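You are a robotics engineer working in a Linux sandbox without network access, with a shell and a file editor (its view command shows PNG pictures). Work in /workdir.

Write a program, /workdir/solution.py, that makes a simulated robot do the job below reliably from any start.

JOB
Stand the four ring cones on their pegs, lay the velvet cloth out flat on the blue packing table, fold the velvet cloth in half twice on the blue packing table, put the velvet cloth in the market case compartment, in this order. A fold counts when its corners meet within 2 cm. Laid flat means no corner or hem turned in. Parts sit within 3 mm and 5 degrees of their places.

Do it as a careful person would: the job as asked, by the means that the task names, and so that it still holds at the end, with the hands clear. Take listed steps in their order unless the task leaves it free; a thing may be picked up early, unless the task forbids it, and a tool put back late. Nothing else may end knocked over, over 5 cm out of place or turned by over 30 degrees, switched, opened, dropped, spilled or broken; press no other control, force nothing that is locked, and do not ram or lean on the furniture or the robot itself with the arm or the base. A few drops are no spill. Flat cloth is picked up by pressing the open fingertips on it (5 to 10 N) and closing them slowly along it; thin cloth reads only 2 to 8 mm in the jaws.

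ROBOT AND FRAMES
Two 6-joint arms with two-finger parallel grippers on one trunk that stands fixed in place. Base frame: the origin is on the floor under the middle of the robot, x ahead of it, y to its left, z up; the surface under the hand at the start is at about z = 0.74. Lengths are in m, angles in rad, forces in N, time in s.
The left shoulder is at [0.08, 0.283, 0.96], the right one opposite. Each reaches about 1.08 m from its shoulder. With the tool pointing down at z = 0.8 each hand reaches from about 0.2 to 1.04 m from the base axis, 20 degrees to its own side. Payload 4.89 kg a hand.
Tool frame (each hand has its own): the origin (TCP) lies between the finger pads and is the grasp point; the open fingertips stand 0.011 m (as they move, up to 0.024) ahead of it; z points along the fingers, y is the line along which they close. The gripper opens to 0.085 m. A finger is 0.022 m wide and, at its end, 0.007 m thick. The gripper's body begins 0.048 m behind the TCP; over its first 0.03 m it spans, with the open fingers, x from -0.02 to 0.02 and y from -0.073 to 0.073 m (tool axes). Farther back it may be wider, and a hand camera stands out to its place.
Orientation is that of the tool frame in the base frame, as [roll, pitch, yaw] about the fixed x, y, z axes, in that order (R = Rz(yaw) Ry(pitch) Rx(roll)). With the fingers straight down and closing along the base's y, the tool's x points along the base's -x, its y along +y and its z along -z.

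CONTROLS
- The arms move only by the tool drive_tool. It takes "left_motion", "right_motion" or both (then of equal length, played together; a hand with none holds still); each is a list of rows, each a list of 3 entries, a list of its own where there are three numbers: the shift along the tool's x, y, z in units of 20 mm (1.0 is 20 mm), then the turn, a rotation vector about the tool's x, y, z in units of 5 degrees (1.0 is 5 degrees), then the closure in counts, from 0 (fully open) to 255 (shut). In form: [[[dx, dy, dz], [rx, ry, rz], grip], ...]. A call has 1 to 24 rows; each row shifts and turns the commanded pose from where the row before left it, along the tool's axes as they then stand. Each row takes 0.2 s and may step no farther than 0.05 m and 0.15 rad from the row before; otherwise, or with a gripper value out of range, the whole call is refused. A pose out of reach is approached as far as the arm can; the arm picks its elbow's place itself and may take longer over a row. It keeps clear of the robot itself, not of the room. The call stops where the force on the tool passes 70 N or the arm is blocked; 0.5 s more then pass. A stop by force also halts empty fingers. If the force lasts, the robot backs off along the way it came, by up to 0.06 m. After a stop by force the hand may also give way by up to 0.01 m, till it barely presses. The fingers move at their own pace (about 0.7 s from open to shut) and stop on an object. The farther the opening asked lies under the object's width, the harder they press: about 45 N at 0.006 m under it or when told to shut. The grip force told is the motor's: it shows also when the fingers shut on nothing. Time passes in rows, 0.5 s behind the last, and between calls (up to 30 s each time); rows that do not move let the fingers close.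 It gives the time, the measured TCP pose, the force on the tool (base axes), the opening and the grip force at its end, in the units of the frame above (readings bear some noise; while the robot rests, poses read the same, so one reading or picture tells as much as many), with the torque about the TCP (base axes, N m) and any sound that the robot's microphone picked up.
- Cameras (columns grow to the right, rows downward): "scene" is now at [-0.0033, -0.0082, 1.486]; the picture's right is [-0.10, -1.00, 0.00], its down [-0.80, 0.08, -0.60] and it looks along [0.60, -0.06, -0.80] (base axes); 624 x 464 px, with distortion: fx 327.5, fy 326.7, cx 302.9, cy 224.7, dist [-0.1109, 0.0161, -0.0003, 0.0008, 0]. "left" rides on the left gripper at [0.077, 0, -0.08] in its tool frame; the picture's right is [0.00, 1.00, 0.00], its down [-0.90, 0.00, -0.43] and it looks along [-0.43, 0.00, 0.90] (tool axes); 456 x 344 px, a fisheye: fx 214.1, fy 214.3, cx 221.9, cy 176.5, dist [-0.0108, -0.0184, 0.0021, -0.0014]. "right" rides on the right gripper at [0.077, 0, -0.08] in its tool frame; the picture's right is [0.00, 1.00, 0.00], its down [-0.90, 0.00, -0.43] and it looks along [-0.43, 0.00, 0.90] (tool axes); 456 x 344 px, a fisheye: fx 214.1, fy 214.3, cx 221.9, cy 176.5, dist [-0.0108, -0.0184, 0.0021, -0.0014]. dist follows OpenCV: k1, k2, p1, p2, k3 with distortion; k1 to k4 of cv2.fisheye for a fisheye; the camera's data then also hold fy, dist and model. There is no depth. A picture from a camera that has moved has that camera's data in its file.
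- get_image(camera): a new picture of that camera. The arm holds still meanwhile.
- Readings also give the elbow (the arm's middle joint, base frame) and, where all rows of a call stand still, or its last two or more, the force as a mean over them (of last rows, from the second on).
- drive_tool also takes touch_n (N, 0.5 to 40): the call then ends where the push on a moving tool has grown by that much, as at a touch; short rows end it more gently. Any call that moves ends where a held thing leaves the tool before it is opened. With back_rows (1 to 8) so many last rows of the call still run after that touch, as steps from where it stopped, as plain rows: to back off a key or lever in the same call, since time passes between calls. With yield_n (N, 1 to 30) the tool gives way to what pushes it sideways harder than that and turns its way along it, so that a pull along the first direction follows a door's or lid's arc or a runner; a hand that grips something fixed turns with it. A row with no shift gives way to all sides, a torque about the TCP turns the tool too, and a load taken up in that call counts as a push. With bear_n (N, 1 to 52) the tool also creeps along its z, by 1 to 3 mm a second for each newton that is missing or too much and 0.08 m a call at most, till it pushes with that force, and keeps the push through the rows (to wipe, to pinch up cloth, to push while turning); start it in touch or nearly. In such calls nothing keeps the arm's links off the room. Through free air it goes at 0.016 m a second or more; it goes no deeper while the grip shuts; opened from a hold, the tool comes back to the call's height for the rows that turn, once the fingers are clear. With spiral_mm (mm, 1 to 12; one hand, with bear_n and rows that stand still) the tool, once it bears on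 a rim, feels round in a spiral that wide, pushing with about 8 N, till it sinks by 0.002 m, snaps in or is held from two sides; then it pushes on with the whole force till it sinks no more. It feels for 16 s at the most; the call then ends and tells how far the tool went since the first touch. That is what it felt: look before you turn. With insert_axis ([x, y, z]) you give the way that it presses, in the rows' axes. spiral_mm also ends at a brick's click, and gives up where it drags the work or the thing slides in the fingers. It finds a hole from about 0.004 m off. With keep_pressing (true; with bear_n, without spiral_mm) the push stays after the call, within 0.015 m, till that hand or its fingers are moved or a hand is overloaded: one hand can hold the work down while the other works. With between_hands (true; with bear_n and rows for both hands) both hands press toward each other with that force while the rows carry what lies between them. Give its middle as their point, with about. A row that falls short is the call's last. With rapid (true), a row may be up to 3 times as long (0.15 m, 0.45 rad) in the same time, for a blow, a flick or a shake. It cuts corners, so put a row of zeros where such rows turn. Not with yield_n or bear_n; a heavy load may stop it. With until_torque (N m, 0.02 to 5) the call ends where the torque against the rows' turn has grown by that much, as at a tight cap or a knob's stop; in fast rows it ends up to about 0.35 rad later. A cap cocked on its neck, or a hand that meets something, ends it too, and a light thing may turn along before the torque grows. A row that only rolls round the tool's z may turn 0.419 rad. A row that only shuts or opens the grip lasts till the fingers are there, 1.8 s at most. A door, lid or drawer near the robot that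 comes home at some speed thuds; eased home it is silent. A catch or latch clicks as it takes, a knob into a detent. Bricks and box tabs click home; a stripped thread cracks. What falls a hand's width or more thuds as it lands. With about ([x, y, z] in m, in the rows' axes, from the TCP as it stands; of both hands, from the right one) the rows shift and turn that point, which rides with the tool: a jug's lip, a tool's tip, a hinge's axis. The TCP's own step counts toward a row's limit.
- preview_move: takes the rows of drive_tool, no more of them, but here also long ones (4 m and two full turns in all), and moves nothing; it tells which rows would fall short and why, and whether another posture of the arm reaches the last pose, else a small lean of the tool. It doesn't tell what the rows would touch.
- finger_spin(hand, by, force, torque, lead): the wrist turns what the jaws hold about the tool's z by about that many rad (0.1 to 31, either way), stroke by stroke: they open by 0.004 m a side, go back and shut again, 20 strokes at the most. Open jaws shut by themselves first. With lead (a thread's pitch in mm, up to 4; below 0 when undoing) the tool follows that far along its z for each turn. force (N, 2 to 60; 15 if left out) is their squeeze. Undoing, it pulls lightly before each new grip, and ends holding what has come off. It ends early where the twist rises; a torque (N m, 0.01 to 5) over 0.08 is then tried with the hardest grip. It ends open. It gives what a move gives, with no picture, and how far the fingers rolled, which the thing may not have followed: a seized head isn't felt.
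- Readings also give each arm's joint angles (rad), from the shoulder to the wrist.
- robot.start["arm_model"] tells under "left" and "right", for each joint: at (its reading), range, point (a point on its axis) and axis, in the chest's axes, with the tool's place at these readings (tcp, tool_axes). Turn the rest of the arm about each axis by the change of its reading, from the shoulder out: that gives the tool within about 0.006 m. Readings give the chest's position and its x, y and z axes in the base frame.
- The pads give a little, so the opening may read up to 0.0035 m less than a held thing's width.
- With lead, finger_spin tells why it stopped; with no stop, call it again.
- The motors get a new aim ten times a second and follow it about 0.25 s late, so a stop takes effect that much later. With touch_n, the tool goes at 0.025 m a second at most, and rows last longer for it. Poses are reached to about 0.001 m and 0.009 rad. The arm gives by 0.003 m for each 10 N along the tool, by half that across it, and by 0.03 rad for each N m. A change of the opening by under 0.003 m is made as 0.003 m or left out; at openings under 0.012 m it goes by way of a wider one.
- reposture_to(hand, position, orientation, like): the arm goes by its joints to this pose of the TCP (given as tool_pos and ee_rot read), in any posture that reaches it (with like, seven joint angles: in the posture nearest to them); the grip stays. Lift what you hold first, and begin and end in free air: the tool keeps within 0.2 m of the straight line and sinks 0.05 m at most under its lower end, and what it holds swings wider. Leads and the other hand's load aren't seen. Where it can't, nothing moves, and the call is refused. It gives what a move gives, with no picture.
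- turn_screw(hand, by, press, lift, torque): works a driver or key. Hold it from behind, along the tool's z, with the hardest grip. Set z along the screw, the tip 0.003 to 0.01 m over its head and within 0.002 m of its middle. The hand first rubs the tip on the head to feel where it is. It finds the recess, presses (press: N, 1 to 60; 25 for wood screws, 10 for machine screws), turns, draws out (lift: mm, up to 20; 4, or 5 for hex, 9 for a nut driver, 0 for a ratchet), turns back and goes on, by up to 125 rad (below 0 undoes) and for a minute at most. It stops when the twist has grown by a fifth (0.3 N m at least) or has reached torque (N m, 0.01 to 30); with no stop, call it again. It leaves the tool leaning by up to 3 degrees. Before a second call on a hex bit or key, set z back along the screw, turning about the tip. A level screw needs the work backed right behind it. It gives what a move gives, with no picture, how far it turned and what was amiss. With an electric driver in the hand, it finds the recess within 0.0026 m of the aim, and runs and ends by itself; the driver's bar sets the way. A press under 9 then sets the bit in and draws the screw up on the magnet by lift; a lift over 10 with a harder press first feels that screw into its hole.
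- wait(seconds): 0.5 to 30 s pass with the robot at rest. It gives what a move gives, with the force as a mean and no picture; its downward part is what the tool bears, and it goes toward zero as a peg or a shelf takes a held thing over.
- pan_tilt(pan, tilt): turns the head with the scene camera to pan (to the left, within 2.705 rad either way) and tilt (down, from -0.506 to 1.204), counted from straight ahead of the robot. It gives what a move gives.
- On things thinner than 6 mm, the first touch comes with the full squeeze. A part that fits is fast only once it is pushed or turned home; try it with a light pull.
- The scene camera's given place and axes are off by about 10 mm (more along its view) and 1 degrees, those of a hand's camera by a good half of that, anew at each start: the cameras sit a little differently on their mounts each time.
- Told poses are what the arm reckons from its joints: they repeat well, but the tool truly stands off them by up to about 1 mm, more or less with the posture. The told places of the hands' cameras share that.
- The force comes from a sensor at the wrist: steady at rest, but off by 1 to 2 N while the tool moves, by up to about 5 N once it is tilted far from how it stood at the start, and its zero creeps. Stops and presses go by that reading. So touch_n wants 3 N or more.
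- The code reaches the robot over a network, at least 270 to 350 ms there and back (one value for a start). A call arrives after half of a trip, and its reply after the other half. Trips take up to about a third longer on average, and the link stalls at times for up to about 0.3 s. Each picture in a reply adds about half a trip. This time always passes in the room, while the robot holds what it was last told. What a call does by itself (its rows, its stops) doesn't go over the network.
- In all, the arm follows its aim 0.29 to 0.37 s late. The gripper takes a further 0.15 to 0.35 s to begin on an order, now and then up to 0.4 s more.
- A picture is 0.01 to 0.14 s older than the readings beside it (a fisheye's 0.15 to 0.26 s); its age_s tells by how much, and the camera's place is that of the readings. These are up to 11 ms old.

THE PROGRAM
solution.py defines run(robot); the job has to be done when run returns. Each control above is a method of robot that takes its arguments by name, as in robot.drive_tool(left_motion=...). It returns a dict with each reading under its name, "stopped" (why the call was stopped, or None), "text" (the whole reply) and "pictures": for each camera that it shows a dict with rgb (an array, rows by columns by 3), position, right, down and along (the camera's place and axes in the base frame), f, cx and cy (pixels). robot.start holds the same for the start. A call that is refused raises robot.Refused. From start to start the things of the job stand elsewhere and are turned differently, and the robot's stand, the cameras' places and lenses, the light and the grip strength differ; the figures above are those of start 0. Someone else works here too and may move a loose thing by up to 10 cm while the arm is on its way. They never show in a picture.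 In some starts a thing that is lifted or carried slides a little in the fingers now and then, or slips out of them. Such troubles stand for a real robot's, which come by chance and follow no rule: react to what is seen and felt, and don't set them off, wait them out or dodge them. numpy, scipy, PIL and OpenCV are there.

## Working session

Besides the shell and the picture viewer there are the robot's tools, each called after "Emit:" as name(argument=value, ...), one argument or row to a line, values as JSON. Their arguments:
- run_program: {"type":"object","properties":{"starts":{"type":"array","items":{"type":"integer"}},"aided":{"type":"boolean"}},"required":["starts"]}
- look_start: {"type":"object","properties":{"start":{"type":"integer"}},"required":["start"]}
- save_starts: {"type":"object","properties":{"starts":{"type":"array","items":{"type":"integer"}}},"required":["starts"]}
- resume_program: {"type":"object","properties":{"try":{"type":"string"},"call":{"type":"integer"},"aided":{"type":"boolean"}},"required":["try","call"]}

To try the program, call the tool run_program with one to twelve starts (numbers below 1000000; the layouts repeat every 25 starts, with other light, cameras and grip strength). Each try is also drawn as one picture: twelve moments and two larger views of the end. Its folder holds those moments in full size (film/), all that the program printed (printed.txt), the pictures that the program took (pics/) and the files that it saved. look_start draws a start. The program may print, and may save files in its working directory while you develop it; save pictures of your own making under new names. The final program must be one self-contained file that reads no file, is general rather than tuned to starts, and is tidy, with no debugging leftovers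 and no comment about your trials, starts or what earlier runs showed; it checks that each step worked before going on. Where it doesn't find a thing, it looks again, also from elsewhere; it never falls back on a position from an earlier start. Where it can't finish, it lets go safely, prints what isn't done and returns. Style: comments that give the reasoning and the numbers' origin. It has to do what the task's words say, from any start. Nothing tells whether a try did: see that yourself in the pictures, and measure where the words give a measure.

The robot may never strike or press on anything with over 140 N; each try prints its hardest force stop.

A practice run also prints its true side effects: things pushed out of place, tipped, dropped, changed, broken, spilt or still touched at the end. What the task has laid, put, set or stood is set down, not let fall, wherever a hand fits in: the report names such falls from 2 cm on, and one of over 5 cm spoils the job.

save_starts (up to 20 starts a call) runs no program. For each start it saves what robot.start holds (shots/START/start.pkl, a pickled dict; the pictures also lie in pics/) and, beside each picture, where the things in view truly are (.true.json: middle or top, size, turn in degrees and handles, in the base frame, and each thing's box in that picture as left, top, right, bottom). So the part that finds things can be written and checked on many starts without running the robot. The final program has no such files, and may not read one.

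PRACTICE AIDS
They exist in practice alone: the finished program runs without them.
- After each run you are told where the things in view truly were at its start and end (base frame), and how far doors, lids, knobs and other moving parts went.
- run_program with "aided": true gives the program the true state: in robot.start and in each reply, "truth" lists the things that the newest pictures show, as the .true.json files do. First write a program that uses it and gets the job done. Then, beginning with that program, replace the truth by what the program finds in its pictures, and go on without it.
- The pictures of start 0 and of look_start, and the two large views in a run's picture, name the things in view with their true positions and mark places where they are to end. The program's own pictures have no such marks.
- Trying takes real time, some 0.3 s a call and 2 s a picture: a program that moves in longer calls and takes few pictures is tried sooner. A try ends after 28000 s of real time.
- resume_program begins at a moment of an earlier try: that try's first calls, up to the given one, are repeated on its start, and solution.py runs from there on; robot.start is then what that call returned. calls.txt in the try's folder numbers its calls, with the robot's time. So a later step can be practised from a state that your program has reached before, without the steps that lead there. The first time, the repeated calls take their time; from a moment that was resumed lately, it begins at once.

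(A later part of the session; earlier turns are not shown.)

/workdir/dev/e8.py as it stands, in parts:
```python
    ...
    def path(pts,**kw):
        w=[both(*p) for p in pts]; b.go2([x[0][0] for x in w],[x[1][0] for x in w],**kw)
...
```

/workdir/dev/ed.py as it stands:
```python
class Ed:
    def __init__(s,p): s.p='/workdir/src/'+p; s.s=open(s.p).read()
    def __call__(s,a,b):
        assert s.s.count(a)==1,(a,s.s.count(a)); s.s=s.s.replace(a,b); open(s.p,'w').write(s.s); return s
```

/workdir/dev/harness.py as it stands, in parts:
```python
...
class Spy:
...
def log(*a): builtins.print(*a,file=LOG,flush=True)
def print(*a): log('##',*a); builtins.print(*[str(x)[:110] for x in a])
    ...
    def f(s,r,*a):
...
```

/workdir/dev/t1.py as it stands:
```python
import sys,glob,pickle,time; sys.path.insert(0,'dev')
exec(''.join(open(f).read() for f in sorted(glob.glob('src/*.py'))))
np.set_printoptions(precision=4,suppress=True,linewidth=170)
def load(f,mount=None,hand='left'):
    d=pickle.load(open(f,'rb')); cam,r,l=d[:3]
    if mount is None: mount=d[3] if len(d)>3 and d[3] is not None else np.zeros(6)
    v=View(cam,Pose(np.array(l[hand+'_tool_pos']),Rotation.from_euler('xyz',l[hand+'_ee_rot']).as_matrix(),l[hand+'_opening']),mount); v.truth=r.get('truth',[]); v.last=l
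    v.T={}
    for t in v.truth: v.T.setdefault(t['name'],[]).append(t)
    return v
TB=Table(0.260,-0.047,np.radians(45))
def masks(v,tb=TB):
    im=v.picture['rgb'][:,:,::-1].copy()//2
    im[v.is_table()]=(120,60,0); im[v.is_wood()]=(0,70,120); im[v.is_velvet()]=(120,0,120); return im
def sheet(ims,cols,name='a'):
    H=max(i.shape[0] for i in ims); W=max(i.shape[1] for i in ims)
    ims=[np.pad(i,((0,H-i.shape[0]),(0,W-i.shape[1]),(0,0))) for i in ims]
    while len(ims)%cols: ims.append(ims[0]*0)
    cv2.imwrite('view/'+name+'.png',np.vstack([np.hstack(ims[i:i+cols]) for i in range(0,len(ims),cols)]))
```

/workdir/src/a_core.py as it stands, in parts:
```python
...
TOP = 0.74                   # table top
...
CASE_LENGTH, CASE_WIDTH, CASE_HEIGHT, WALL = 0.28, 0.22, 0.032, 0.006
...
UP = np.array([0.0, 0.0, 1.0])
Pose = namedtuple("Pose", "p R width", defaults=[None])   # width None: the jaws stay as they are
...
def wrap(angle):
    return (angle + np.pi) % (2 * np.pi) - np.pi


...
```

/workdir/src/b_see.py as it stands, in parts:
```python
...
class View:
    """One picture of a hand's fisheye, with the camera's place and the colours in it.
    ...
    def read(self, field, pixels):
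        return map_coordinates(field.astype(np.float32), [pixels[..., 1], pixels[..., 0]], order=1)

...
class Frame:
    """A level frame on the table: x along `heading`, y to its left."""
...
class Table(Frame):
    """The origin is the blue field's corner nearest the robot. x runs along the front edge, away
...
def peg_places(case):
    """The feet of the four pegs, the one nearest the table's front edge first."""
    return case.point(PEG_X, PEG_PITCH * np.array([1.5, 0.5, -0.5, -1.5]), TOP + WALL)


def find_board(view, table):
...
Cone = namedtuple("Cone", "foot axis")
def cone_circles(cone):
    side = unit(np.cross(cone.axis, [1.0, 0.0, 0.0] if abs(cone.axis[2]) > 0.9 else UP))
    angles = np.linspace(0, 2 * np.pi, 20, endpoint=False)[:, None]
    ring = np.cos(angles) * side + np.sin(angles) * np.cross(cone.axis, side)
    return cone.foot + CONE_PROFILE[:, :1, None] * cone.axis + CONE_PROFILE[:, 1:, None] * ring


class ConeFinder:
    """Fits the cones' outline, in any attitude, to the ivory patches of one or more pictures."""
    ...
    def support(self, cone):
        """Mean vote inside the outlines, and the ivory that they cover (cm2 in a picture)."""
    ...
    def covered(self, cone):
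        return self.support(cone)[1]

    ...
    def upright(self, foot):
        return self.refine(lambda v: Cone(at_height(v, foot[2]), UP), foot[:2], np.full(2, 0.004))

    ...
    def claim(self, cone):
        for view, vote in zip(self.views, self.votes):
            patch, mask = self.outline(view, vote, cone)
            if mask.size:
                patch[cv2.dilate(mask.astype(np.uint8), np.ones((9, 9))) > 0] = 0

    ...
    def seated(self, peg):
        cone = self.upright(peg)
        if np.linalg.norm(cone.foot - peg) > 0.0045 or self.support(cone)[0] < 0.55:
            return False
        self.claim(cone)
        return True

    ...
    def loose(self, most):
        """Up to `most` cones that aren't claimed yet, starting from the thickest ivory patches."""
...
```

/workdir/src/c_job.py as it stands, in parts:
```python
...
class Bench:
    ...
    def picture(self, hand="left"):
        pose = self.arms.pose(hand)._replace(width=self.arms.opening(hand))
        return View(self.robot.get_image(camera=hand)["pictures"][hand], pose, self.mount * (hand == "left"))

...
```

View /workdir/view/a.png

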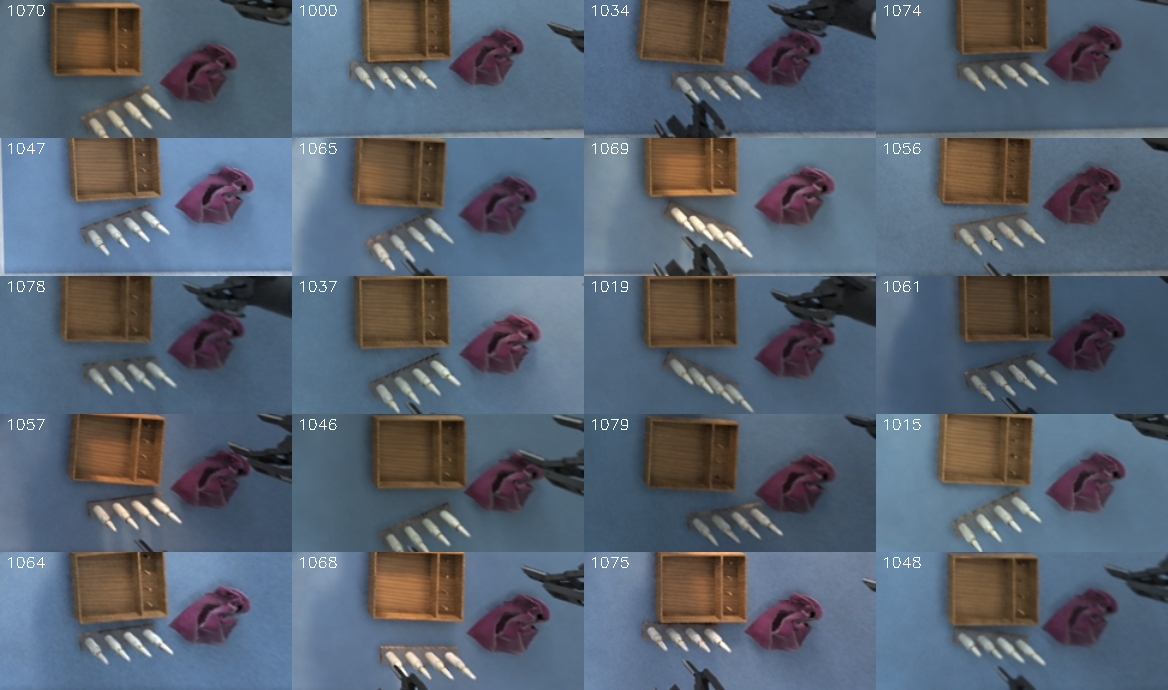

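```bash
cd /workdir; cat > dev/t17.py <<'E'
import sys,json; sys.path.insert(0,'dev')
from t14 import *
def shot(s,hand):
    st=pickle.load(open('shots/%d/start.pkl'%s,'rb'))
    v=View(st['pictures'][hand],Pose(np.array(st[hand+'_tool_pos']),Rotation.from_euler('xyz',st[hand+'_ee_rot']).as_matrix(),0.085),np.zeros(6))
    return v
if __name__=='__main__':
    print(open('shots/1057/pics/000_right.true.json').read()[:700])
    ims=[]
    for s in (1070,1057,1068,1069,1075,1065,1037,1061):
        v=shot(s,'right'); F=ConeFinder([v],TB); vote=cv2.resize(F.votes[0],v.open.shape[::-1])
        g=lambda a:cv2.cvtColor(np.clip(a,0,255).astype(np.uint8),cv2.COLOR_GRAY2BGR)
        im=masks(v); im[vote>0]=255
        ims+=[cv2.resize(i[30:300,40:420],None,fx=0.85,fy=0.85,interpolation=cv2.INTER_AREA) for i in (v.picture['rgb'][:,:,::-1].copy(),im)]
    sheet(ims,4)
E
python3 dev/t17.py
```

```text
{"time_s": 0.0, "things": [{"name": "market case", "centre": [0.637, 0.131, 0.756], "size": [0.28, 0.22, 0.032], "yaw": -139.0, "tilt": 0, "foot_top_z": [0.74, 0.772], "box": [239, 72, 379, 231]}, {"name": "ring cone", "centre": [0.871, 0.097, 0.786], "size": [0.03, 0.03, 0.08], "yaw": 143.0, "tilt": 0, "foot_top_z": [0.746, 0.826], "box": [281, 244, 300, 274]}, {"name": "ring cone", "centre": [0.832, 0.045, 0.786], "size": [0.03, 0.03, 0.08], "yaw": 143.0, "tilt": 0, "foot_top_z": [0.746, 0.826], "box": [264, 234, 282, 264]}, {"name": "ring cone", "centre": [0.794, -0.006, 0.786], "size": [0.03, 0.03, 0.08], "yaw": 143.0, "tilt": 0, "foot_top_z": [0.746, 0.826], "box": [246, 223, 261, 254]}
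```

View /workdir/view/a.png

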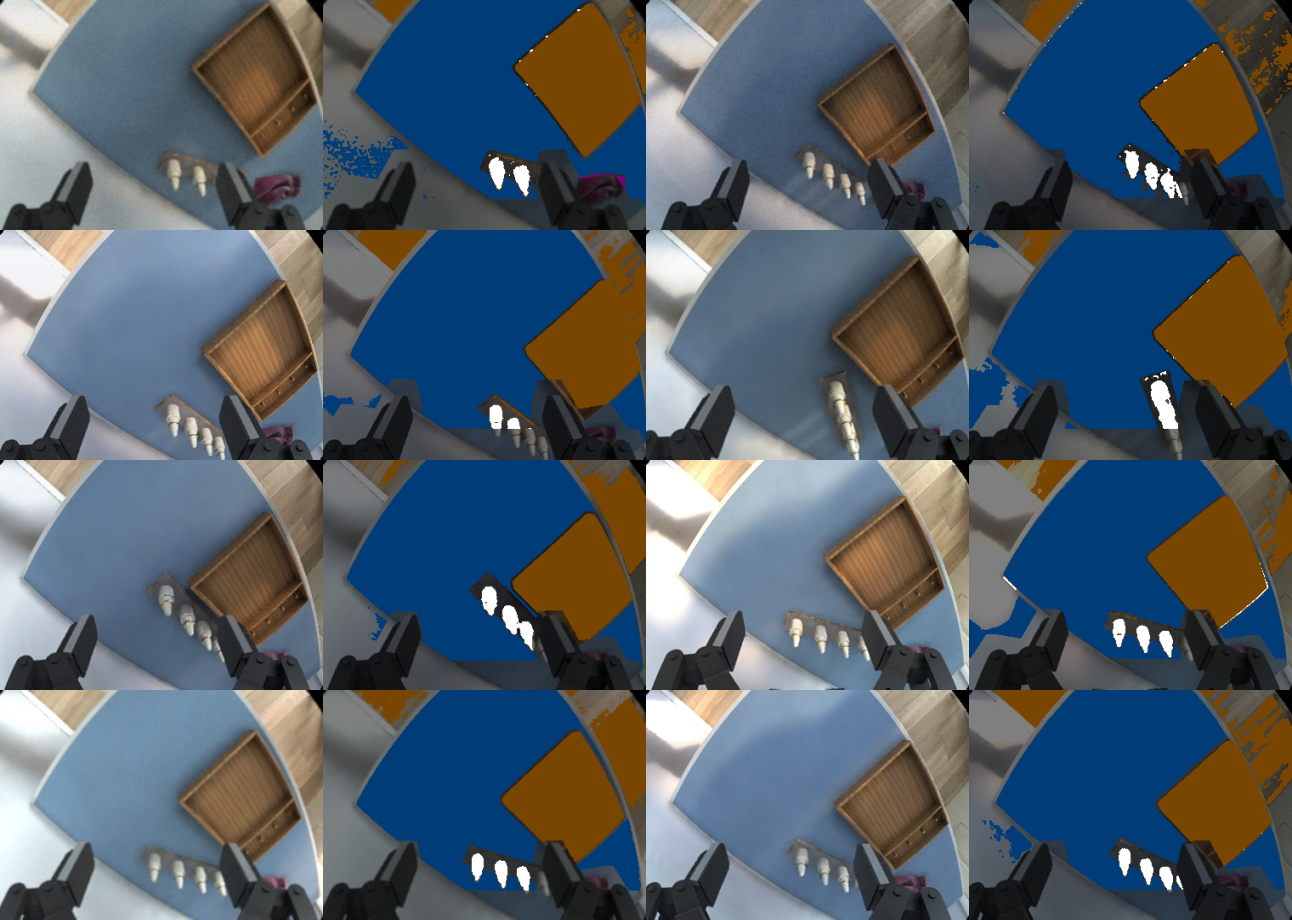

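```bash
cd /workdir; python3 - <<'E'
import sys; sys.path.insert(0,'dev')
from ed import Ed
e=Ed('b_see.py')
e('''    0.4 to 1 and -0.1 to 0.3 on the velvet."""
''','''    0.4 to 1 and -0.1 to 0.3 on the velvet. A patch of sunlight raises one about as much as it
    lowers the other, so their sum, `purple`, tells the board (0.04) from a cone (-0.04) in any light."""
''')
e('''    grey = view.open & (np.hypot(view.red - 0.17, view.blue + 0.13) < 0.09) & (view.bright < 0.1)
''','''    purple = cv2.GaussianBlur(view.purple, (0, 0), 1.5)
    grey = view.open & (view.red > 0.1) & (view.red < 0.4) & (purple > 0.015) & (purple < 0.12)
''')
e('''            sunk = max(0.0, TOP - cone_circles(cone)[..., 2].min())
            return 500 * sunk - self.covered(cone)
''','''            # It rests on something between the table and the top of the case's walls.
            lowest = cone_circles(cone)[..., 2].min() - TOP
            return 500 * max(0.0, -lowest, lowest - CASE_HEIGHT) - self.covered(cone)
''')
E
grep -n "##" runs/060_start71/log.txt | head -40 | cut -c1-170; cat dev/harness.py | head -120
```

```text
11:## case [0.6625 0.1533 0.7893] table [ 0.2611 -0.046   0.7883] mount [-0.0002  0.0083 -0.0068 -0.0165 -0.0012 -0.0046] pic 5
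12:## case err [-1.5183  1.2569] 0.2
17:## case [0.6626 0.1531 0.7885] table [ 0.2611 -0.046   0.7883] mount [-0.0002  0.0083 -0.0068 -0.0165 -0.0012 -0.0046] pic 6
18:## case err [-1.4317  1.1103] 0.2
21:## survey 0 [([-2.3, 0.9, 0.0], 0, 0), ([-3.0, 0.6, 0.0], 0, 0), ([-1.3, 2.0, 0.0], 0, 0), ([-1.7, 1.6, 0.0], 0, 0)] pic 7
32:## take 0.03 w 0.046 o 0.03 lean 0 z 0.042 call 22
47:## seat True [ 0.8 -0.4  0.1] call 30
54:## case [0.6622 0.1545 0.7962] table [ 0.2611 -0.046   0.7883] mount [-0.0002  0.0083 -0.0068 -0.0165 -0.0012 -0.0046] pic 10
55:## case err [-0.7586  0.5223] -0.4
58:## survey 1 [([-1.5, 1.7, 0.0], 0, 0), ([-1.1, 2.5, 0.0], 0, 0), ([-1.7, 1.1, 0.0], 0, 0)] pic 11
69:## take 0.03 w 0.046 o 0.0296 lean 0 z 0.042 call 42
82:## seat True [-0.   0.1  0. ] call 49
89:## case [0.6621 0.1545 0.8014] table [ 0.2611 -0.046   0.7883] mount [-0.0002  0.0083 -0.0068 -0.0165 -0.0012 -0.0046] pic 14
90:## case err [-0.9293  0.5354] -0.1
93:## survey 2 [([-1.7, 1.9, 0.0], 0, 0), ([-0.9, 2.9, 0.0], 0, 0)] pic 15
104:## take 0.03 w 0.046 o 0.03 lean 4 z 0.043 call 61
109:## cones, trying again: something slipped from the fingers
118:## case [0.6617 0.1542 0.8011] table [ 0.2611 -0.046   0.7883] mount [-0.0002  0.0083 -0.0068 -0.0165 -0.0012 -0.0046] pic 17
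119:## case err [-1.2689  0.2472] -0.1
122:## survey 2 [([-0.8, 2.2, 0.0], 0, 0), ([4.1, -2.5, -2.0], 0, 12)] pic 18
133:## take 0.03 w 0.046 o 0.0296 lean 0 z 0.036 call 76
148:## seat True [ 1.4  4.1 -0.9] call 84
155:## case [0.6617 0.1537 0.7987] table [ 0.2611 -0.046   0.7883] mount [-0.0002  0.0083 -0.0068 -0.0165 -0.0012 -0.0046] pic 21
156:## case err [-1.2617  0.711 ] -0.2
159:## survey 3 [([-0.9, 2.6, 0.0], 0, 0)] pic 22
172:## take 0.03 w 0.046 o 0.03 lean 8 z 0.043 call 97
185:## seat True [ 0.4 -0.1 -0.8] call 104
194:## case [0.6612 0.154  0.8001] table [ 0.2611 -0.046   0.7883] mount [-0.0002  0.0083 -0.0068 -0.0165 -0.0012 -0.0046] pic 25
195:## case err [-0.8112  1.0281] -0.2
196:## survey 4 [] pic 25
197:## CONES DONE call 109 t 237.2
202:## find call 113 own [[791, -214, 1], [700, -181, 1], [584, -291, 1], [815, -272, 1]] open 0.35 top 0.788 quad [[811, -279], [799, -114], [578, -279], [685, -371]] si
205:## case [0.6617 0.1542 0.7995] table [ 0.2611 -0.046   0.7883] mount [-0.0002  0.0083 -0.0068 -0.0165 -0.0012 -0.0046] pic 28
206:## case err [-0.3339  1.2293] -0.2
209:## find call 117 own [[791, -214, 1], [700, -181, 1], [584, -291, 1], [815, -272, 1]] open 0.35 top 0.788 quad [[808, -260], [796, -118], [551, -296], [747, -358]] si
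210:## corners [([590, -288], 92, np.float64(0.11)), ([813, -270], 106, np.float64(0.32)), ([750, -151], 112, np.float64(0.61)), ([707, -178], 131, np.float64(0.8)), ([83
211:## pinch pose left (array([ 0.7934, -0.2772]), array([ -4.2493, -13.078 , -18.    ]))
212:## pinch pose right (array([ 0.6078, -0.2838]), array([ 24.6959, -22.2362,  48.    ]))
216:## spread 0.185 False call 120
230:## pinch call 126 own [[791, -214, 1], [697, -188, 1], [597, -285, 28], [797, -284, 0]] open 0.28 top 0.788 o2.3 g38 o2.9 g38

# ---- dev harness
import pickle, time, builtins
np.set_printoptions(precision=4, suppress=True, linewidth=200)
class Spy:
    def __init__(s, robot): s.r=robot; s.start=robot.start; s.last=robot.start; s.Refused=robot.Refused; s.n=0; s.calls=0; s.T={}; s.note(robot.start)
    def note(s, r):
        T={}
        for t in r.get('truth') or []: T.setdefault(t['name'],[]).append(t)
        s.T.update(T)
    def get_image(s, **kw):
        r=s.r.get_image(**kw); s.calls+=1; s.note(r)
        pickle.dump((r['pictures'][kw['camera']],{k:v for k,v in r.items() if k!='pictures'},{k:v for k,v in s.last.items() if k!='pictures'},BENCH[0].mount if BENCH else None),open('p%02d.pkl'%s.n,'wb')); s.n+=1
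        return r
    def drive_tool(s, **kw):
        if s.last['t']-s.start['t']>LIMIT: raise SystemError('dev time cap')
        s.last=r=s.r.drive_tool(**kw); s.calls+=1; s.note(r)
        extra=[l for l in r['text'].split('\n') if not l.startswith(('t:','left_','right_','chest','head','left joints','right joints'))]
        log('call',s.calls,'t',r['t'],{k:v for k,v in kw.items() if 'motion' not in k},*[(r[h+'_tool_pos'],r[h+'_opening'],r[h+'_finger_force'],r[h+'_ft_force']) for h in HANDS if h+'_motion' in kw],' | '.join(extra)[:300])
        if 'touch_n' in kw and 'right_motion' in kw: log('## spread',round(np.linalg.norm(np.array(r['left_tool_pos'])-r['right_tool_pos']),3),bool(r['stopped']),'call',s.calls)
        o=_own()[0]
        if o is not None and BENCH and BENCH[0].table: log('    own',s.calls,np.round(np.c_[BENCH[0].table.local(o),o[:,2]-TOP]*1000).astype(int).tolist(),'hands',[np.round(np.r_[BENCH[0].table.local(np.array(r[h+'_tool_pos'])),r[h+'_tool_pos'][2]-TOP]*1000).astype(int).tolist() for h in HANDS])
        return r
    def __getattr__(s,k): return getattr(s.r,k)
LIMIT=1100; BENCH=[]; SPY=[]; LOG=open('log.txt','w')
def log(*a): builtins.print(*a,file=LOG,flush=True)
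def print(*a): log('##',*a); builtins.print(*[str(x)[:110] for x in a])
def wrap_after(cls,name,fn):
    old=getattr(cls,name)
    def new(self,*a,**k):
        r=old(self,*a,**k)
        try: fn(self,r,*a)
        except Exception as e: log('hook',name,repr(e))
        return r
    setattr(cls,name,new)
wrap_after(Bench,'__init__',lambda s,r,*a:BENCH.append(s))
def _case(b,r,*a):
    t=SPY[0].T.get('market case'); log('## case',b.case.values(),'table',b.table.values(),'mount',b.mount,'pic',SPY[0].n)
    if t: log('## case err',(b.case.origin[:2]-t[0]['centre'][:2])*1000,round(np.degrees(wrap(b.case.heading-np.pi))-t[0]['yaw'],1))
wrap_after(Bench,'calibrate',_case); wrap_after(Bench,'find_case_again',_case)
def _cerr(c):
    t=SPY[0].T.get('ring cone')
    if not t: return np.round(c.foot,3).tolist(),np.round(c.axis,2).tolist()
    m=c.foot+0.04*c.axis; q=min(t,key=lambda x:np.linalg.norm(m-x['centre'])); return np.round((m-q['centre'])*1000,1).tolist(),round(np.degrees(np.arccos(c.axis[2]))),q['tilt']
wrap_after(ConeWork,'survey',lambda s,r:log('## survey',len(r[0]),[_cerr(c) for c in r[2]],'pic',SPY[0].n))
wrap_after(ConeWork,'take',lambda s,r,g,*a:log('## take',g.across,'w',round(g.pose.width,3),'o',s.arms.opening('left'),'lean',round(np.degrees(np.arccos(-g.pose.R[2,2]))),'z',round(g.pose.p[2]-TOP,3),'call',SPY[0].calls))
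wrap_after(ConeWork,'look_closely',lambda s,r,*a:log('## close',_cerr(r),'pic',SPY[0].n))
wrap_after(ConeWork,'stand_up',lambda s,r,*a:log('## stood up; call',SPY[0].calls))
wrap_after(ConeWork,"roll_clear",lambda s,r,*a:r and log("## rolled; call",SPY[0].calls))
wrap_after(Bench,'case_is_in_place',lambda s,r,*a:r or log('## CASE NOT IN PLACE pic',SPY[0].n-1))
wrap_after(ConeWork,'seat',lambda s,r,g,*a:log('## seat',r,np.round((s.arms.pose('left').p-g.p)*1000,1),'call',SPY[0].calls))
def _own():
    t=SPY[0].T.get('velvet cloth')
    return (np.array(t[0]['own_corners']),t[0]) if t else (None,None)
def _cl(tag):
    def f(s,r,*a):
        o,t=_own(); extra=''
        if tag=='find':
            q=r.hems(s.table.y); extra='quad %s sides %s miss %.3f area %.4f pic %d'%(np.round(s.table.local(q)*1000).astype(int).tolist(),np.round(np.linalg.norm(np.roll(q,-1,0)-q,axis=1)*1000).astype(int).tolist(),r.shortfalls()[2].max(),r.area,SPY[0].n-1)+' box %s'%np.round(np.sort(cv2.minAreaRect(r.points[:,:2].astype(np.float32)*1000)[1])).tolist()
        if o is None: return log('##',tag,'call',SPY[0].calls,extra)
        q=np.round(np.c_[s.table.local(o),o[:,2]-TOP]*1000).astype(int)
        if tag in ('pinch','take_at_edge'): extra=' '.join('o%.1f g%.0f'%(s.arms.opening(h)*1000,s.arms.now[h+'_finger_force']) for h in HANDS)
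        D=np.linalg.norm(o[:,None]-o[None],axis=2)*1000; H=np.linalg.norm((o[:,None]-o[None])[...,:2],axis=2)*1000
        if tag=='first_fold': extra='GAPS %s'%(np.round(np.sort(D[np.triu_indices(4,1)])[:2]).tolist())
        if tag=='find' and D.max()<80: extra+=' GAP3d %.0f level %.0f'%(D.max(),H.max())
        if tag in ('second_fold','stow','tidy'): extra='GAP3d %.0f level %.0f'%(D.max(),H.max())
        log('##',tag,'call',SPY[0].calls,'own',q.tolist(),'open',t['lies_open'],'top',t['top_z'],extra)
    return f
for n in ('find','pinch','drape','draw_on','smooth','trail','shift','first_fold','second_fold','stow','drag','bring_to_edge','take_at_edge','tidy'): wrap_after(ClothWork,n,_cl(n))
wrap_after(ClothWork,'reach_of_cloth',lambda s,r:log('## reach',np.round(r*1000)))
wrap_after(ClothWork,'bring_to_edge',lambda s,r,*a:log('## middle',np.round(r[1]*1000,1)))
wrap_after(ClothWork,'rated_corners',lambda s,r,*a:log('## corners',[(np.round(s.table.local(c.point)*1000).astype(int).tolist(),round(np.degrees(c.angle)),round(d,2)) for d,c in r]))
wrap_after(ClothWork,'corner_pinch',lambda s,r,h,*a:log('## pinch pose',h,r and (s.table.local(r.p),np.degrees(attitude(h,r)))))
wrap_after(Bench,'find_board',lambda s,r:log('## board',r and (s.table.local(r.origin),np.degrees(r.heading)),[(s.table.local(np.array(t['centre'])),t['yaw']+180) for t in SPY[0].T.get('grey cone board',[])],'pic',SPY[0].n-1))
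wrap_after(ConeWork,'run',lambda s,r:log('## CONES DONE call',SPY[0].calls,'t',s.arms.now['t']))
def restore(robot,table,case,mount):
    b=Bench(robot); b.table=Table(*table); b.case=Frame(*case); b.mount=np.array(mount); w=ClothWork(b)
    for h in HANDS:
        if robot.start[h+'_finger_force']>5: b.arms.width[h]=SHUT
    return b,b.arms,w
def own(tag=''):
    o,t=_own(); tb=BENCH[0].table; q=np.c_[tb.local(o),o[:,2]-TOP]; A=BENCH[0].arms
    log('##',tag,'call',SPY[0].calls,'own',np.round(q*1000).astype(int).tolist(),'top',t['top_z'],'hands',[np.round(np.r_[tb.local(A.pose(h).p),A.pose(h).p[2]-TOP,A.opening(h)]*1000,1).tolist() for h in HANDS],'pic',SPY[0].n); return o
def snap(*cams):
    for c in cams: SPY[0].get_image(camera=c)
STARTX= [[0.5, 0.3483], [0.5201, 0.4208], [0.6326, 0.3267], [0.5537, 0.418], [0.6131, 0.3561], [0.6057, 0.3905], [0.5781, 0.4381], [0.5116, 0.3038], [0.5292, 0.3723], [0.508, 0.3763], [0.66, 0.3613], [0.6521, 0.4642], [0.6572, 0.3939], [0.58, 0.3157], [0.5697, 0.4232], [0.552, 0.3899], [0.5781, 0.4671], [0.6484, 0.4307], [0.648, 0.4691], [0.6171, 0.4536], [0.5106, 0.3756], [0.5577, 0.3889], [0.4906, 0.2711], [0.62, 0.3717], [0.522, 0.4187]]
def layout(robot): return int(np.argmin(np.abs(np.array(STARTX)-robot.start['left_tool_pos'][:2]).sum(1)))
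_run=run
def run(robot):
    import traceback
    SPY.append(Spy(robot)); t0=time.time()
    try: (globals().get('dev_run') or _run)(SPY[0])
    except Exception as e: log('## CRASH',traceback.format_exc()); builtins.print('CRASH',repr(e)[:80])
    finally: log('## real',round(time.time()-t0),'t',SPY[0].last['t'])
```

```bash
cd /workdir; cat > dev/t18.py <<'E'
# offline regression: seated(), loose(), find_board over recorded runs
import sys,re; sys.path.insert(0,'dev')
from t1 import *
cv2.setNumThreads(1)
ds=sorted(glob.glob('runs/053*')+glob.glob('runs/055*')+glob.glob('runs/060*')+glob.glob('runs/045*'))[int(sys.argv[1])::2]
for d in ds:
    L=open(d+'/log.txt').read().split('\n'); out=[]; bad=[]; errs=[]; berr=[]; lb=[]; ns=0
    for l in L:
        m=re.match(r'## case \[([^\]]*)\] table \[([^\]]*)\].*pic (\d+)',l)
        if m: case=Frame(*map(float,m[1].split())); tb=Table(*map(float,m[2].split())); cp=int(m[3])-1
        m=re.match(r'## survey (\d).*pic (\d+)',l)
        if m and ns<8:
            ns+=1
            v=load('%s/p%02d.pkl'%(d,cp)); f=ConeFinder([v],tb); filled=[]
            for peg in peg_places(case):
                true=any(np.linalg.norm(np.array(q['centre'])-peg-0.04*UP)<0.006 for q in v.T.get('ring cone',[]))
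                cone=f.upright(peg); e=np.linalg.norm(cone.foot-peg)*1000; s=f.support(cone)[0]
                got=f.seated(peg)
                if true: out.append((e,s)); filled.append(Cone(peg,UP))
                if got!=true: bad.append((cp,true,round(e,1),round(s,2)))
            n=int(m[2])-1
            if n>cp and len(filled)<4:
                vs=[load('%s/p%02d.pkl'%(d,k)) for k in (n-1,n)]; f=ConeFinder(vs,tb)
                for c in filled: f.claim(c)
                cs=f.loose(4-len(filled)); T=vs[0].T.get('ring cone',[])+vs[1].T.get('ring cone',[])
                if len(cs)!=4-len(filled): lb.append((n,'n',len(cs),4-len(filled)))
                for c in cs:
                    mid=c.foot+0.04*c.axis; q=min(T,key=lambda x:np.linalg.norm(mid-x['centre'])); e=np.linalg.norm(mid-q['centre'])*1000; t=np.degrees(np.arccos(c.axis[2]))
                    if e>5 or abs(t-q['tilt'])>15: lb.append((n,round(e),round(t),q['tilt']))
                    else: errs.append(e)
        m=re.match(r'## board.*pic (\d+)',l)
        if m:
            v=load('%s/p%02d.pkl'%(d,int(m[1]))); b=find_board(v,tb); t=v.T.get('grey cone board')
            berr.append(None if b is None or not t else (round(np.linalg.norm(b.origin[:2]-t[0]['centre'][:2])*1000),round(np.degrees(wrap(2*(b.heading-np.radians(t[0]['yaw'])))/2))))
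    out=np.array(out or [[0,0]])
    print(d[5:],'seat %.1f %.2f'%(out[:,0].max(),out[:,1].min()),bad[:3] or '','loose %.1f'%max(errs or [0]),lb[:5] or '','board',berr,flush=True)
E
(OMP_NUM_THREADS=1 python3 dev/t18.py 0 > /tmp/r0.txt 2>&1 &  OMP_NUM_THREADS=1 python3 dev/t18.py 1 > /tmp/r1.txt 2>&1; wait); sort /tmp/r0.txt /tmp/r1.txt
```

```text
045_start0 seat 2.2 0.93  loose 2.7  board [(2, 1), (2, 1), (2, -1)]
045_start1 seat 3.1 0.64  loose 2.1  board [(3, 0)]
045_start10 seat 2.3 0.85  loose 3.2  board [(3, 0), (2, 1), (3, 0)]
045_start11 seat 2.2 0.92  loose 2.4  board [(2, 0)]
045_start2 seat 2.2 0.96  loose 4.4 [(17, 6, 91, 90), (21, 12, 102, 91), (25, 45, 37, 90), (29, 10, 103, 90), (33, 25, 90, 91)] board []
045_start3 seat 2.3 0.74  loose 2.3  board [(2, 0)]
045_start4 seat 2.0 0.85  loose 3.1  board [(3, 1)]
045_start5 seat 1.6 0.93  loose 3.3  board [(2, -1)]
045_start6 seat 2.5 0.95  loose 2.7  board [(3, 0)]
045_start7 seat 1.7 0.84  loose 1.3  board [(1, 0)]
045_start8 seat 1.8 0.91  loose 3.2  board [(3, 0)]
045_start9 seat 1.5 0.94  loose 2.2  board [(2, 0)]
053_start12 seat 1.8 0.85  loose 2.3  board [(2, 1)]
053_start13 seat 2.1 0.76  loose 3.3  board [(3, 1), (2, 1), (2, 0)]
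053_start14 seat 2.3 0.79  loose 2.8  board [(2, -1), (3, 0), (2, 1)]
053_start15 seat 1.8 0.92  loose 4.4  board [(3, 1), (4, 1), (2, 1)]
053_start16 seat 2.0 0.92  loose 2.2  board [(1, 0)]
053_start17 seat 2.1 0.81  loose 3.1  board [(1, 0), (2, 0), (1, 1)]
053_start18 seat 10.5 -0.14 [(9, True, np.float64(2.0), np.float64(0.31)), (13, True, np.float64(1.6), np.float64(0.3)), (13, True, np.float64(2.7), np.float64(0.12))] loose 1.5  board [(2, 1)]
053_start19 seat 1.5 0.90  loose 3.6 [(6, 'n', 3, 4), (6, 28, 102, 0)] board [(2, 1), (2, 1), (2, 1), (1, 1), (1, 1), (3, 1), (2, 1)]
053_start20 seat 1.6 0.90  loose 1.6  board [(1, 0)]
053_start21 seat 1.9 0.95  loose 2.6  board [(1, 0)]
053_start22 seat 1.7 0.86  loose 1.0  board [(1, 0)]
053_start23 seat 1.4 0.68  loose 3.4 [(10, 'n', 1, 3), (14, 'n', 1, 2), (14, 11, 151, 0), (22, 'n', 2, 3), (27, 26, 53, 90)] board []
055_start27 seat 1.5 0.89  loose 2.1  board [(2, -1), (1, 0), (1, 1)]
055_start28 seat 2.0 0.84  loose 2.3  board [(1, 1)]
055_start29 seat 18.8 -0.11 [(9, True, np.float64(1.4), np.float64(0.42)), (13, True, np.float64(2.3), np.float64(0.37)), (13, True, np.float64(2.7), np.float64(0.27))] loose 4.1 [(6, 'n', 1, 4), (10, 'n', 0, 3), (14, 'n', 0, 2), (18, 'n', 0, 1)] board [(7, 1)]
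055_start31 seat 1.5 0.93  loose 3.1  board [(2, 1)]
055_start34 seat 1.8 0.94  loose 3.3 [(6, 16, 33, 0)] board [(1, 0)]
055_start35 seat 2.3 0.95  loose 2.3  board [(1, 1), (1, 1), (1, 1)]
055_start38 seat 1.3 0.77  loose 2.5  board [(1, 0), (2, 0), (1, 0), (1, 0), (1, 0)]
055_start41 seat 1.8 0.92  loose 2.1  board [(1, 0)]
055_start42 seat 1.7 0.70  loose 2.1  board [(1, -1), (1, 0), (1, 0)]
055_start44 seat 1.5 0.92  loose 3.4 [(6, 'n', 3, 4), (6, 27, 110, 0), (10, 32, 101, 0), (14, 27, 113, 0)] board [(2, 1), (3, 0), (2, 1)]
055_start48 seat 1.4 0.89  loose 2.9  board [(1, 0), (1, 0), (1, 0)]
055_start49 seat 1.9 0.87  loose 2.7  board [(1, 0), (1, 0), (2, 1)]
060_start51 seat 2.3 0.93  loose 2.5  board [(1, 0)]
060_start55 seat 2.3 0.83  loose 2.3  board [(2, 0)]
060_start57 seat 2.0 0.87  loose 2.0  board [(1, 0)]
060_start58 seat 1.9 0.91  loose 2.8  board [(1, 1)]
060_start61 seat 2.2 0.85  loose 1.6  board [(1, 0)]
060_start62 seat 1.3 0.90  loose 3.2  board [(1, 1)]
060_start64 seat 2.0 0.93  loose 3.9  board [(1, -1), (2, 0), (2, 0)]
060_start65 seat 2.1 0.95  loose 3.1  board [(2, 0), (1, 1), (2, 1)]
060_start68 seat 3.0 0.75  loose 2.6  board [(2, 0)]
060_start70 seat 1.5 0.76  loose 3.5  board []
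060_start71 seat 2.8 0.93  loose 4.1  board [(2, 0)]
060_start72 seat 1.5 0.88  loose 2.2 [(9, 'n', 3, 4), (13, 'n', 2, 3), (17, 'n', 1, 2)] board [(1, 0)]
```

```bash
cd /workdir; sed -n 1,330p src/d_cloth.py
```

```text
class ClothMoves:
    """The ways of handling the cloth that its steps are made of."""
    PRESS, STEADY = 7, 4           # within the 5 to 10 N that pick up cloth; enough to drag it
    LAYER = 0.003                  # height that each layer adds
    EMPTY = 0.0012                 # jaws that read less hold nothing; two layers read 0.0024
    FIRM = 10                      # a full squeeze reads 20 N or more, a stalled one 2 to 9
    FLAT_AT = (0.162, -0.168)      # middle of the laid-out cloth, 15 and 20 mm inside the edges

    def __init__(self, bench):
        self.bench, self.arms, self.table = bench, bench.arms, bench.table
        self.seen = None
        self.folds = 0             # how many folds have been begun on the flat cloth

    def expect(self, x, y):
        """Say round which place on the table the next look should search first."""
        self.seen = Cloth(self.table.point(x + np.array([-1, 1, 1, -1, -1]) * 0.1, y + np.array([-1, -1, 1, 1, -1]) * 0.1))

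    def find(self, aside=0.0):
        """The cloth's whole outline: from above its last place, else from farther off."""
        z = TOP + self.LAYER * (3 if self.folds == 2 else 1)
        if self.seen is not None and self.bench.in_case(self.seen.middle):
            z += WALL
        for wide in ((0.55, 0.0), (0.2, 0.0), (0.55, -0.2), (0.75, 0.0), (0.2, -0.2)):
            for near in (True, False):
                if near and self.seen is None:
                    continue
                place = (*wide, 0.42)
                if near:
                    x, y = self.table.local(self.seen.points).T
                    place = ((x.min() + x.max()) / 2 + aside, y.max(), 0.33)
                view = self.bench.look_from_front(*place)
                self.seen, whole = find_cloth(view, self.table, z)
                if whole and (near or wide[0] == 0.2):
                    return self.seen
        raise Unfinished("the cloth wasn't found")

    def make_sure(self, cloth, near):
        if not cloth.agrees_with(self.bench.picture(), near):
            raise Mishap("the cloth is no longer where it was")

    def handy(self, p, yaw):
        """Of the two upright attitudes that close across `yaw`, the one easier on the left wrist."""
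        plane = azimuth("left", Pose(p, down(yaw)))
        return yaw if abs(wrap(yaw - plane)) < np.pi / 2 else yaw + np.pi

    def press(self, hands, force):
        """Let the hands creep down till each of them bears on the cloth."""
        for _ in range(5):
            self.arms.hold(hands, rows=6, bear_n=force)
            if min(self.arms.force(hand)[2] for hand in hands) > 0.7 * force:
                return
        raise Mishap("the fingertips didn't meet the cloth")

    def squeeze(self, hands, layers):
        """Shut the jaws firmly. They give their full squeeze only where they first touch at under
        6 mm, so they are brought there first. Cloth that gives way between them is reported as lost,
        so only the openings count: returns the least and the greatest."""
        arms, weak, ready = self.arms, hands, min(0.0057, 0.0023 * layers)
        for _ in range(3):
            with suppress(Slip):
                arms.play({hand: [(np.zeros(3), np.zeros(3), ready if hand in weak else SHUT)] for hand in hands})
            with suppress(Slip):
                arms.hold(hands, SHUT)
            weak = [hand for hand in hands if arms.now[hand + "_finger_force"] < self.FIRM]
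            if not weak:
                break
        openings = [arms.opening(hand) for hand in hands]
        return min(openings), max(openings)

    def reach_of_cloth(self):
        """How far the cloth reaches on either side of each hand, along the line of its jaws."""
        steps, reaches = np.arange(0.07, 0.18, 0.001), []
        for hand in HANDS:
            view, pose = self.bench.picture(hand), self.arms.pose(hand)
            lines = at_height(pose.p, TOP) + np.array([steps, -steps])[..., None] * pose.R[:, 1]
            reaches += list(steps[0] + 0.001 * view.at(view.is_velvet(), lines).sum(1))
        return np.array(reaches)

    def pinch(self, cloth, poses, rows, one_ridge=False):
        """Press the hands on the cloth and close them. Quick fingers would pull it askew."""
        arms, hands = self.arms, list(poses)
        self.bench.travel(**{hand: raised(pose, 0.06) for hand, pose in poses.items()})
        self.make_sure(cloth, poses["left"].p)
        arms.move({hand: [raised(pose, 0.004)] for hand, pose in poses.items()}, step=0.02, touch_n=self.PRESS)
        self.press(hands, self.PRESS)
        before = self.reach_of_cloth() if one_ridge else None
        arms.hold(hands, 0.011, rows=rows, bear_n=self.PRESS)
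        least, most = self.squeeze(hands, 2)
        # One ridge puts two layers in the jaws and draws each side in by 17 mm; a pleat adds 10 or more.
        if least < self.EMPTY or one_ridge and (most > 0.006 or np.max(before - self.reach_of_cloth()) > 0.026):
            arms.hold(hands, poses["left"].width, rows=rows, bear_n=self.STEADY)    # this spreads it again
            raise Mishap("a hand has no cloth, or too much of it")

    def pair(self):
        """The middle between the hands, and the way from the right hand to the left."""
        left, right = (self.arms.pose(hand).p for hand in HANDS)
        return (left + right) / 2, at_height(left - right, 0)

    def carry(self, across, way, **options):
        """Lead the hands' middle through the points of `way`, as one body whose line from the right
        hand to the left lies along `across`."""
        middle, span = self.pair()
        spin = wrap(heading_of(across) - heading_of(span))
        shares = np.linspace(0, 1, 2 + int(abs(spin) / 0.1))[1:]
        stages = [(middle + share * (way[0] - middle), turn(UP * spin * share)) for share in shares]
        stages += [(p, turn(UP * spin)) for p in way[1:]]
        poses = {hand: self.arms.pose(hand) for hand in HANDS}
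        self.arms.move({hand: [Pose(p + Q @ (pose.p - middle), Q @ pose.R) for p, Q in stages]
                        for hand, pose in poses.items()}, **options)

    def drag(self, cloth, grip, axis, spin, way):
        """Press the open left hand on the cloth at `grip`, with its fingertips in line with `axis`.
        Slide the cloth through the points of `way`, turning it by `spin` on the first leg. Velvet
        slides more easily on the table than on itself, so folds stay as they are. Jaws that aren't
        at their stop may close a little under the push, and raise a ruck. Returns the turn."""
        arms = self.arms
        yaw = self.handy(grip, heading_of(axis) - np.pi / 2 + spin / 2) - spin / 2
        start = Pose(at_height(grip, TOP + 2 * self.LAYER + TIP_OPEN), down(yaw), OPEN)
        self.bench.travel(left=raised(start, 0.06))
        self.make_sure(cloth, grip + 0.07 * np.cross(UP, axis))
        arms.move({"left": [start]}, step=0.015, touch_n=self.STEADY)
        self.press(["left"], self.STEADY)
        z = arms.pose("left").p[2]
        with suppress(Slip):
            arms.move({"left": [Pose(at_height(p, z), down(yaw + spin)) for p in way]}, step=0.012, bear_n=self.STEADY)
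        here = arms.pose("left")
        arms.lift(["left"], 0.05, step=0.02)
        turned = turn(UP * (heading_of(-here.R[:, 0]) - yaw))
        self.seen = Cloth((cloth.points - grip) @ turned.T + at_height(here.p, grip[2]))
        return turned

    def trail(self, hands):
        """Lift what the hands hold till it hangs free, and lay it down lengthwise near the robot.
        Hanging by one corner the cloth is 0.41 long, so from z = 1.23 it clears the cones."""
        arms, table = self.arms, self.table
        poses = {hand: arms.pose(hand) for hand in hands}
        middle = np.mean([pose.p for pose in poses.values()], axis=0)
        slant = 0.055 * (len(hands) == 1)
        way = [table.point(0.14 + side * slant, y, z)
               for side, y, z in ((-1, -0.31, 1.23), (-1, -0.31, 1.12), (-0.6, -0.27, 0.97), (1, -0.05, 0.775))]
        way.insert(0, at_height(middle + 0.25 * (way[0] - middle), 1.15))
        arms.move({hand: [leaning(hand, p + at_height(pose.p - middle, 0), attitude(hand, pose)[2]) for p in way]
                   for hand, pose in poses.items()}, step=0.03)
        self.expect(0.14, -0.12)

    def set_down(self):
        """Lay down what a hand still holds instead of letting it fall, and get the hands clear."""
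        arms = self.arms
        for _ in range(4):         # a loss from the fingers stops the next call as well
            holding = [hand for hand in HANDS if arms.width[hand] == SHUT and self.EMPTY < arms.opening(hand) < 0.02]
            try:
                if holding:
                    for hand in set(HANDS) - set(holding):
                        self.bench.park(hand)
                    self.trail(holding)
                break
            except Mishap:
                continue
        self.bench.free_hands()


class Spreading(ClothMoves):
    """Step two: the cloth laid out flat.

    That is done in the table's near corner, the only part that both hands reach well. The case and
    the cones' board are slid aside for it."""
    # The case begins this far along the table while the heap, just beyond it, is picked up; and
    # this far, clear of the folded cloth at the front edge, from then on.
    CASE_FIRST, CASE_LATER = 0.29, 0.645
    # At a corner both fingertips just land on the cloth, so that they take no other layer with it.
    CORNER_INSIDE, CORNER_WIDTH = 0.022, 0.046
    TURNED_IN = 0.014              # a corner that is turned in stays 21 mm or more behind

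    def __init__(self, bench):
        super().__init__(bench)
        self.board_home = None
        self.strokes = 0

    def flatten(self, cloth):
        """Make one move toward a flat cloth, unless it is flat. Returns whether it was."""
        table = self.table
        points, outward, short = cloth.shortfalls()
        # A corner that only stands up shows from its own side. It gets a few strokes, no more.
        if 0 < self.strokes < 5 and short.max() < self.TURNED_IN:
            cloth = self.find(aside=0.22)
            points, outward, short = cloth.shortfalls()
        worst = np.argmax(short)
        x, y = table.local(cloth.points).T
        if y.max() > RIM / 2 and np.ptp(x[y < y.min() + 0.07]) > 0.25:
            self.draw_on()
        elif y.max() > RIM / 2 or x.min() < -RIM / 2:
            way = -table.y if y.max() > RIM / 2 else table.x
            self.shift(cloth, way, np.clip(CLOTH_SIDE + 0.025 - np.ptp(cloth.points @ way), 0.025, 0.08))
        elif cloth.area < 0.85 * CLOTH_SIDE ** 2 or (self.strokes >= 5 and short[worst] > self.TURNED_IN):
            self.open_up(cloth)
        elif self.strokes == 0:
            # Pinching has creased the front corners, and a curl of 45 degrees hardly shows from above.
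            for side in (1, -1):
                front = np.argmax(points @ (side * table.x + table.y))
                self.smooth(cloth, points[front], outward[front], short[front])
            self.strokes = 1
        elif short[worst] > self.TURNED_IN:
            self.strokes += 1
            if self.strokes == 3 and table.local(points[worst])[0] < 0.07:
                # What no stroke reaches is tucked under. It is slid out over the table's end, whose
                # edge hooks it open on the way back.
                self.shift(cloth, -table.x, table.local(points[worst])[0] + RIM + 0.05)
            else:
                self.smooth(cloth, points[worst], outward[worst], short[worst])
        else:
            return True
        return False

    def shift(self, cloth, way, by):
        """Slide the unfolded cloth by its leading part, since pushing would ruck it."""
        spots = [p for p in cloth.points - 0.05 * cloth.outward if cloth.depth(p) > 0.03] or [cloth.middle]
        grip = max(spots, key=lambda p: min(p @ way, cloth.middle @ way + 0.06) - abs(np.cross(p - cloth.middle, way)[2]))
        self.drag(cloth, grip, np.cross(UP, way), 0.0, [grip + by * way])

    def smooth(self, cloth, point, outward, short):
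        """Stroke outward so as to turn back what is turned in. The finger gets under the flap, which
        reaches twice as far in as its crease, and rises with it: a push at the flap's root would only
        slide the whole cloth. Pressing alone leaves the crease in the velvet, so the fingers then
        raise a low ridge, which bends it the other way, and undo it."""
        width, crease = 0.035, max(short, 0.021)
        # For that the finger has to end on the flap's last 10 mm. Where they lie is known across the
        # stroke, from the outline's tip, but only roughly along it, so the strokes take turns.
        near = cloth.points[np.linalg.norm(cloth.points - point, axis=1) < crease + 0.02] - point
        side, end = np.cross(UP, outward), (0.011, 0.009, 0.015)[self.strokes % 3]
        if len(near):
            tip = near[near @ outward > np.max(near @ outward) - 0.002].mean(0)
            point = point + np.clip(tip @ side, -0.01, 0.01) * side
        R = down(self.handy(point, heading_of(outward) + np.pi / 2))
        way = [fingertips_at(point - (inside + width / 2) * outward + z * UP, R, width)
               for inside, z in ((2 * crease + 0.02, self.LAYER), (crease + 0.02, self.LAYER), (crease + 0.01, 0.011),
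                                 (end, 0.011))]
        self.bench.travel(left=raised(way[0], 0.03))
        self.arms.move({"left": way}, step=0.008)
        self.press(["left"], 5)
        for opening in (0.021, width):
            self.arms.hold(["left"], opening, rows=4, bear_n=5)
        self.arms.lift(["left"], 0.04, step=0.02)

    def rated_corners(self, cloth):
        """The outline's corners, each with the doubt that it is a free corner of the cloth. A bump of
        the heap looks like one too, but moves against the table when seen from elsewhere."""
        other = self.find(aside=0.2 if self.table.local(cloth.middle)[0] < 0.45 else -0.2)
        rated = []
        for corner in cloth.corners():
            near = cloth.points[np.linalg.norm(cloth.points - corner.point, axis=1) < 0.02]
            moved = np.mean([abs(other.depth(point)) for point in near])
            # Velvet shows every slope as a change of sheen, so a flat corner is even in colour.
            side = np.cross(UP, corner.inward)
            patch = np.array([corner.point + inside * corner.inward + share * (inside - 0.006) * side
                              for inside in np.arange(0.009, 0.026, 0.002) for share in np.linspace(-0.7, 0.7, 7)])
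            uneven = min(seen.view.at(seen.view.bright, patch).std() for seen in (cloth, other))
            rated.append((abs(corner.angle - np.pi / 2) + min(1.0, moved / 0.009) ** 2 + uneven, corner))
        return sorted(rated, key=lambda item: item[0])

    def corner_pinch(self, hand, corner, obstacles):
        """The best pose for pinching a corner, or None. The hand leans only about the line of its
        jaws, so that both fingertips press; closing along the corner's diagonal is the cleanest."""
        spot = at_height(corner.point + self.CORNER_INSIDE * corner.inward, TOP)
        options = []
        for yaw in np.radians(np.arange(0, 360, 6)):
            for lean in np.arange(0, 0.7, 0.02):
                pose = fingertips_at(spot, down(yaw, lean), self.CORNER_WIDTH)
                if reaches(hand, pose) and reaches(hand, raised(pose, 0.06)):
                    room = min(clearance(raised(pose, up), obstacles) for up in (0.002, 0.05))
                    if room > -0.003 and self.bench.off_the_wall(hand, pose):
                        turned = abs(wrap(yaw - azimuth(hand, pose)))
                        options.append((40 * min(room, 0.015) + 0.3 * abs(pose.R[:, 1] @ corner.inward)
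                                        - lean - 0.1 * turned, pose))
                    break
        return max(options, key=lambda option: option[0])[1] if options else None

    def open_up(self, cloth):
        """Drape the cloth by two corners that share a hem. If none show, trail it by one corner:
        it then lies like a kite, with the opposite corner as its tail and the other two hidden.
        Draped by its tip and by a hem 80 mm from the tail, a kite frees two neighbouring corners."""
        bench = self.bench
        self.strokes = 0
        if self.table.local(cloth.middle)[0] > bench.near_wall():
            moved = bench.slide_case(self.CASE_FIRST)
        else:
            moved = self.make_room()
        if moved:
            cloth = self.find()
        rated, (width, length) = self.rated_corners(cloth), cloth.size()
        if length > 0.34 and width < 0.24:
            tip, hems = cloth.kite(0.08)
            pairs, longest = [(tip, hem) for hem in hems], 0.32
        else:
            options = [(doubt + other_doubt - 2 * span, (one, other))
                       for (doubt, one), (other_doubt, other) in itertools.combinations(rated, 2)
                       for span in [np.linalg.norm(one.point - other.point)] if 0.15 < span < CLOTH_SIDE + 0.015]
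            pairs = [pair for doubt, pair in sorted(options, key=lambda option: option[0]) if doubt < 1.0]
            longest = CLOTH_SIDE - 0.04
        obstacles = bench.obstacles(bench.seated_cones())
        for pair in pairs:
            corners = sorted(pair, key=lambda corner: -corner.point @ level(1.2))   # the arms don't cross
            left = self.corner_pinch("left", corners[0], obstacles)
            right = left and self.corner_pinch("right", corners[1], np.vstack([obstacles, hand_balls(left)]))
            if right:
                self.pinch(cloth, {"left": left, "right": right}, 4)
                return self.drape(cloth, corners, longest)
        return self.fetch(cloth, [corner for _, corner in rated])

    def fetch(self, cloth, corners):
        """Trail the cloth to the near corner of the table by the first of `corners` within reach."""
        obstacles = self.bench.obstacles(self.bench.seated_cones())
        for corner in corners:
            pose = self.corner_pinch("left", corner, obstacles)
            if pose:
                self.pinch(cloth, {"left": pose}, 4)
                return self.set_down()
        raise Mishap("no corner of the cloth is within reach")

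    def drape(self, cloth, corners, longest):
        """Lift the cloth by the two pinches, stretch it, and lay it down toward the front. If they
        hold a whole hem, they let go beyond the table's edge, where the corners fall open."""
        bench, arms, table = self.bench, self.arms, self.table
        middle, span = self.pair()
        yaws = {hand: attitude(hand, arms.pose(hand))[2] for hand in HANDS}
        # Once the cloth hangs, each corner is turned as it would lie in the flat cloth: with its
        # diagonal 45 degrees off the hem, to the side where the rest of the cloth lay.
        by_corners = longest < CLOTH_SIDE
        body = np.sign(np.cross(span, cloth.middle - middle)[2]) * np.pi / 4
```

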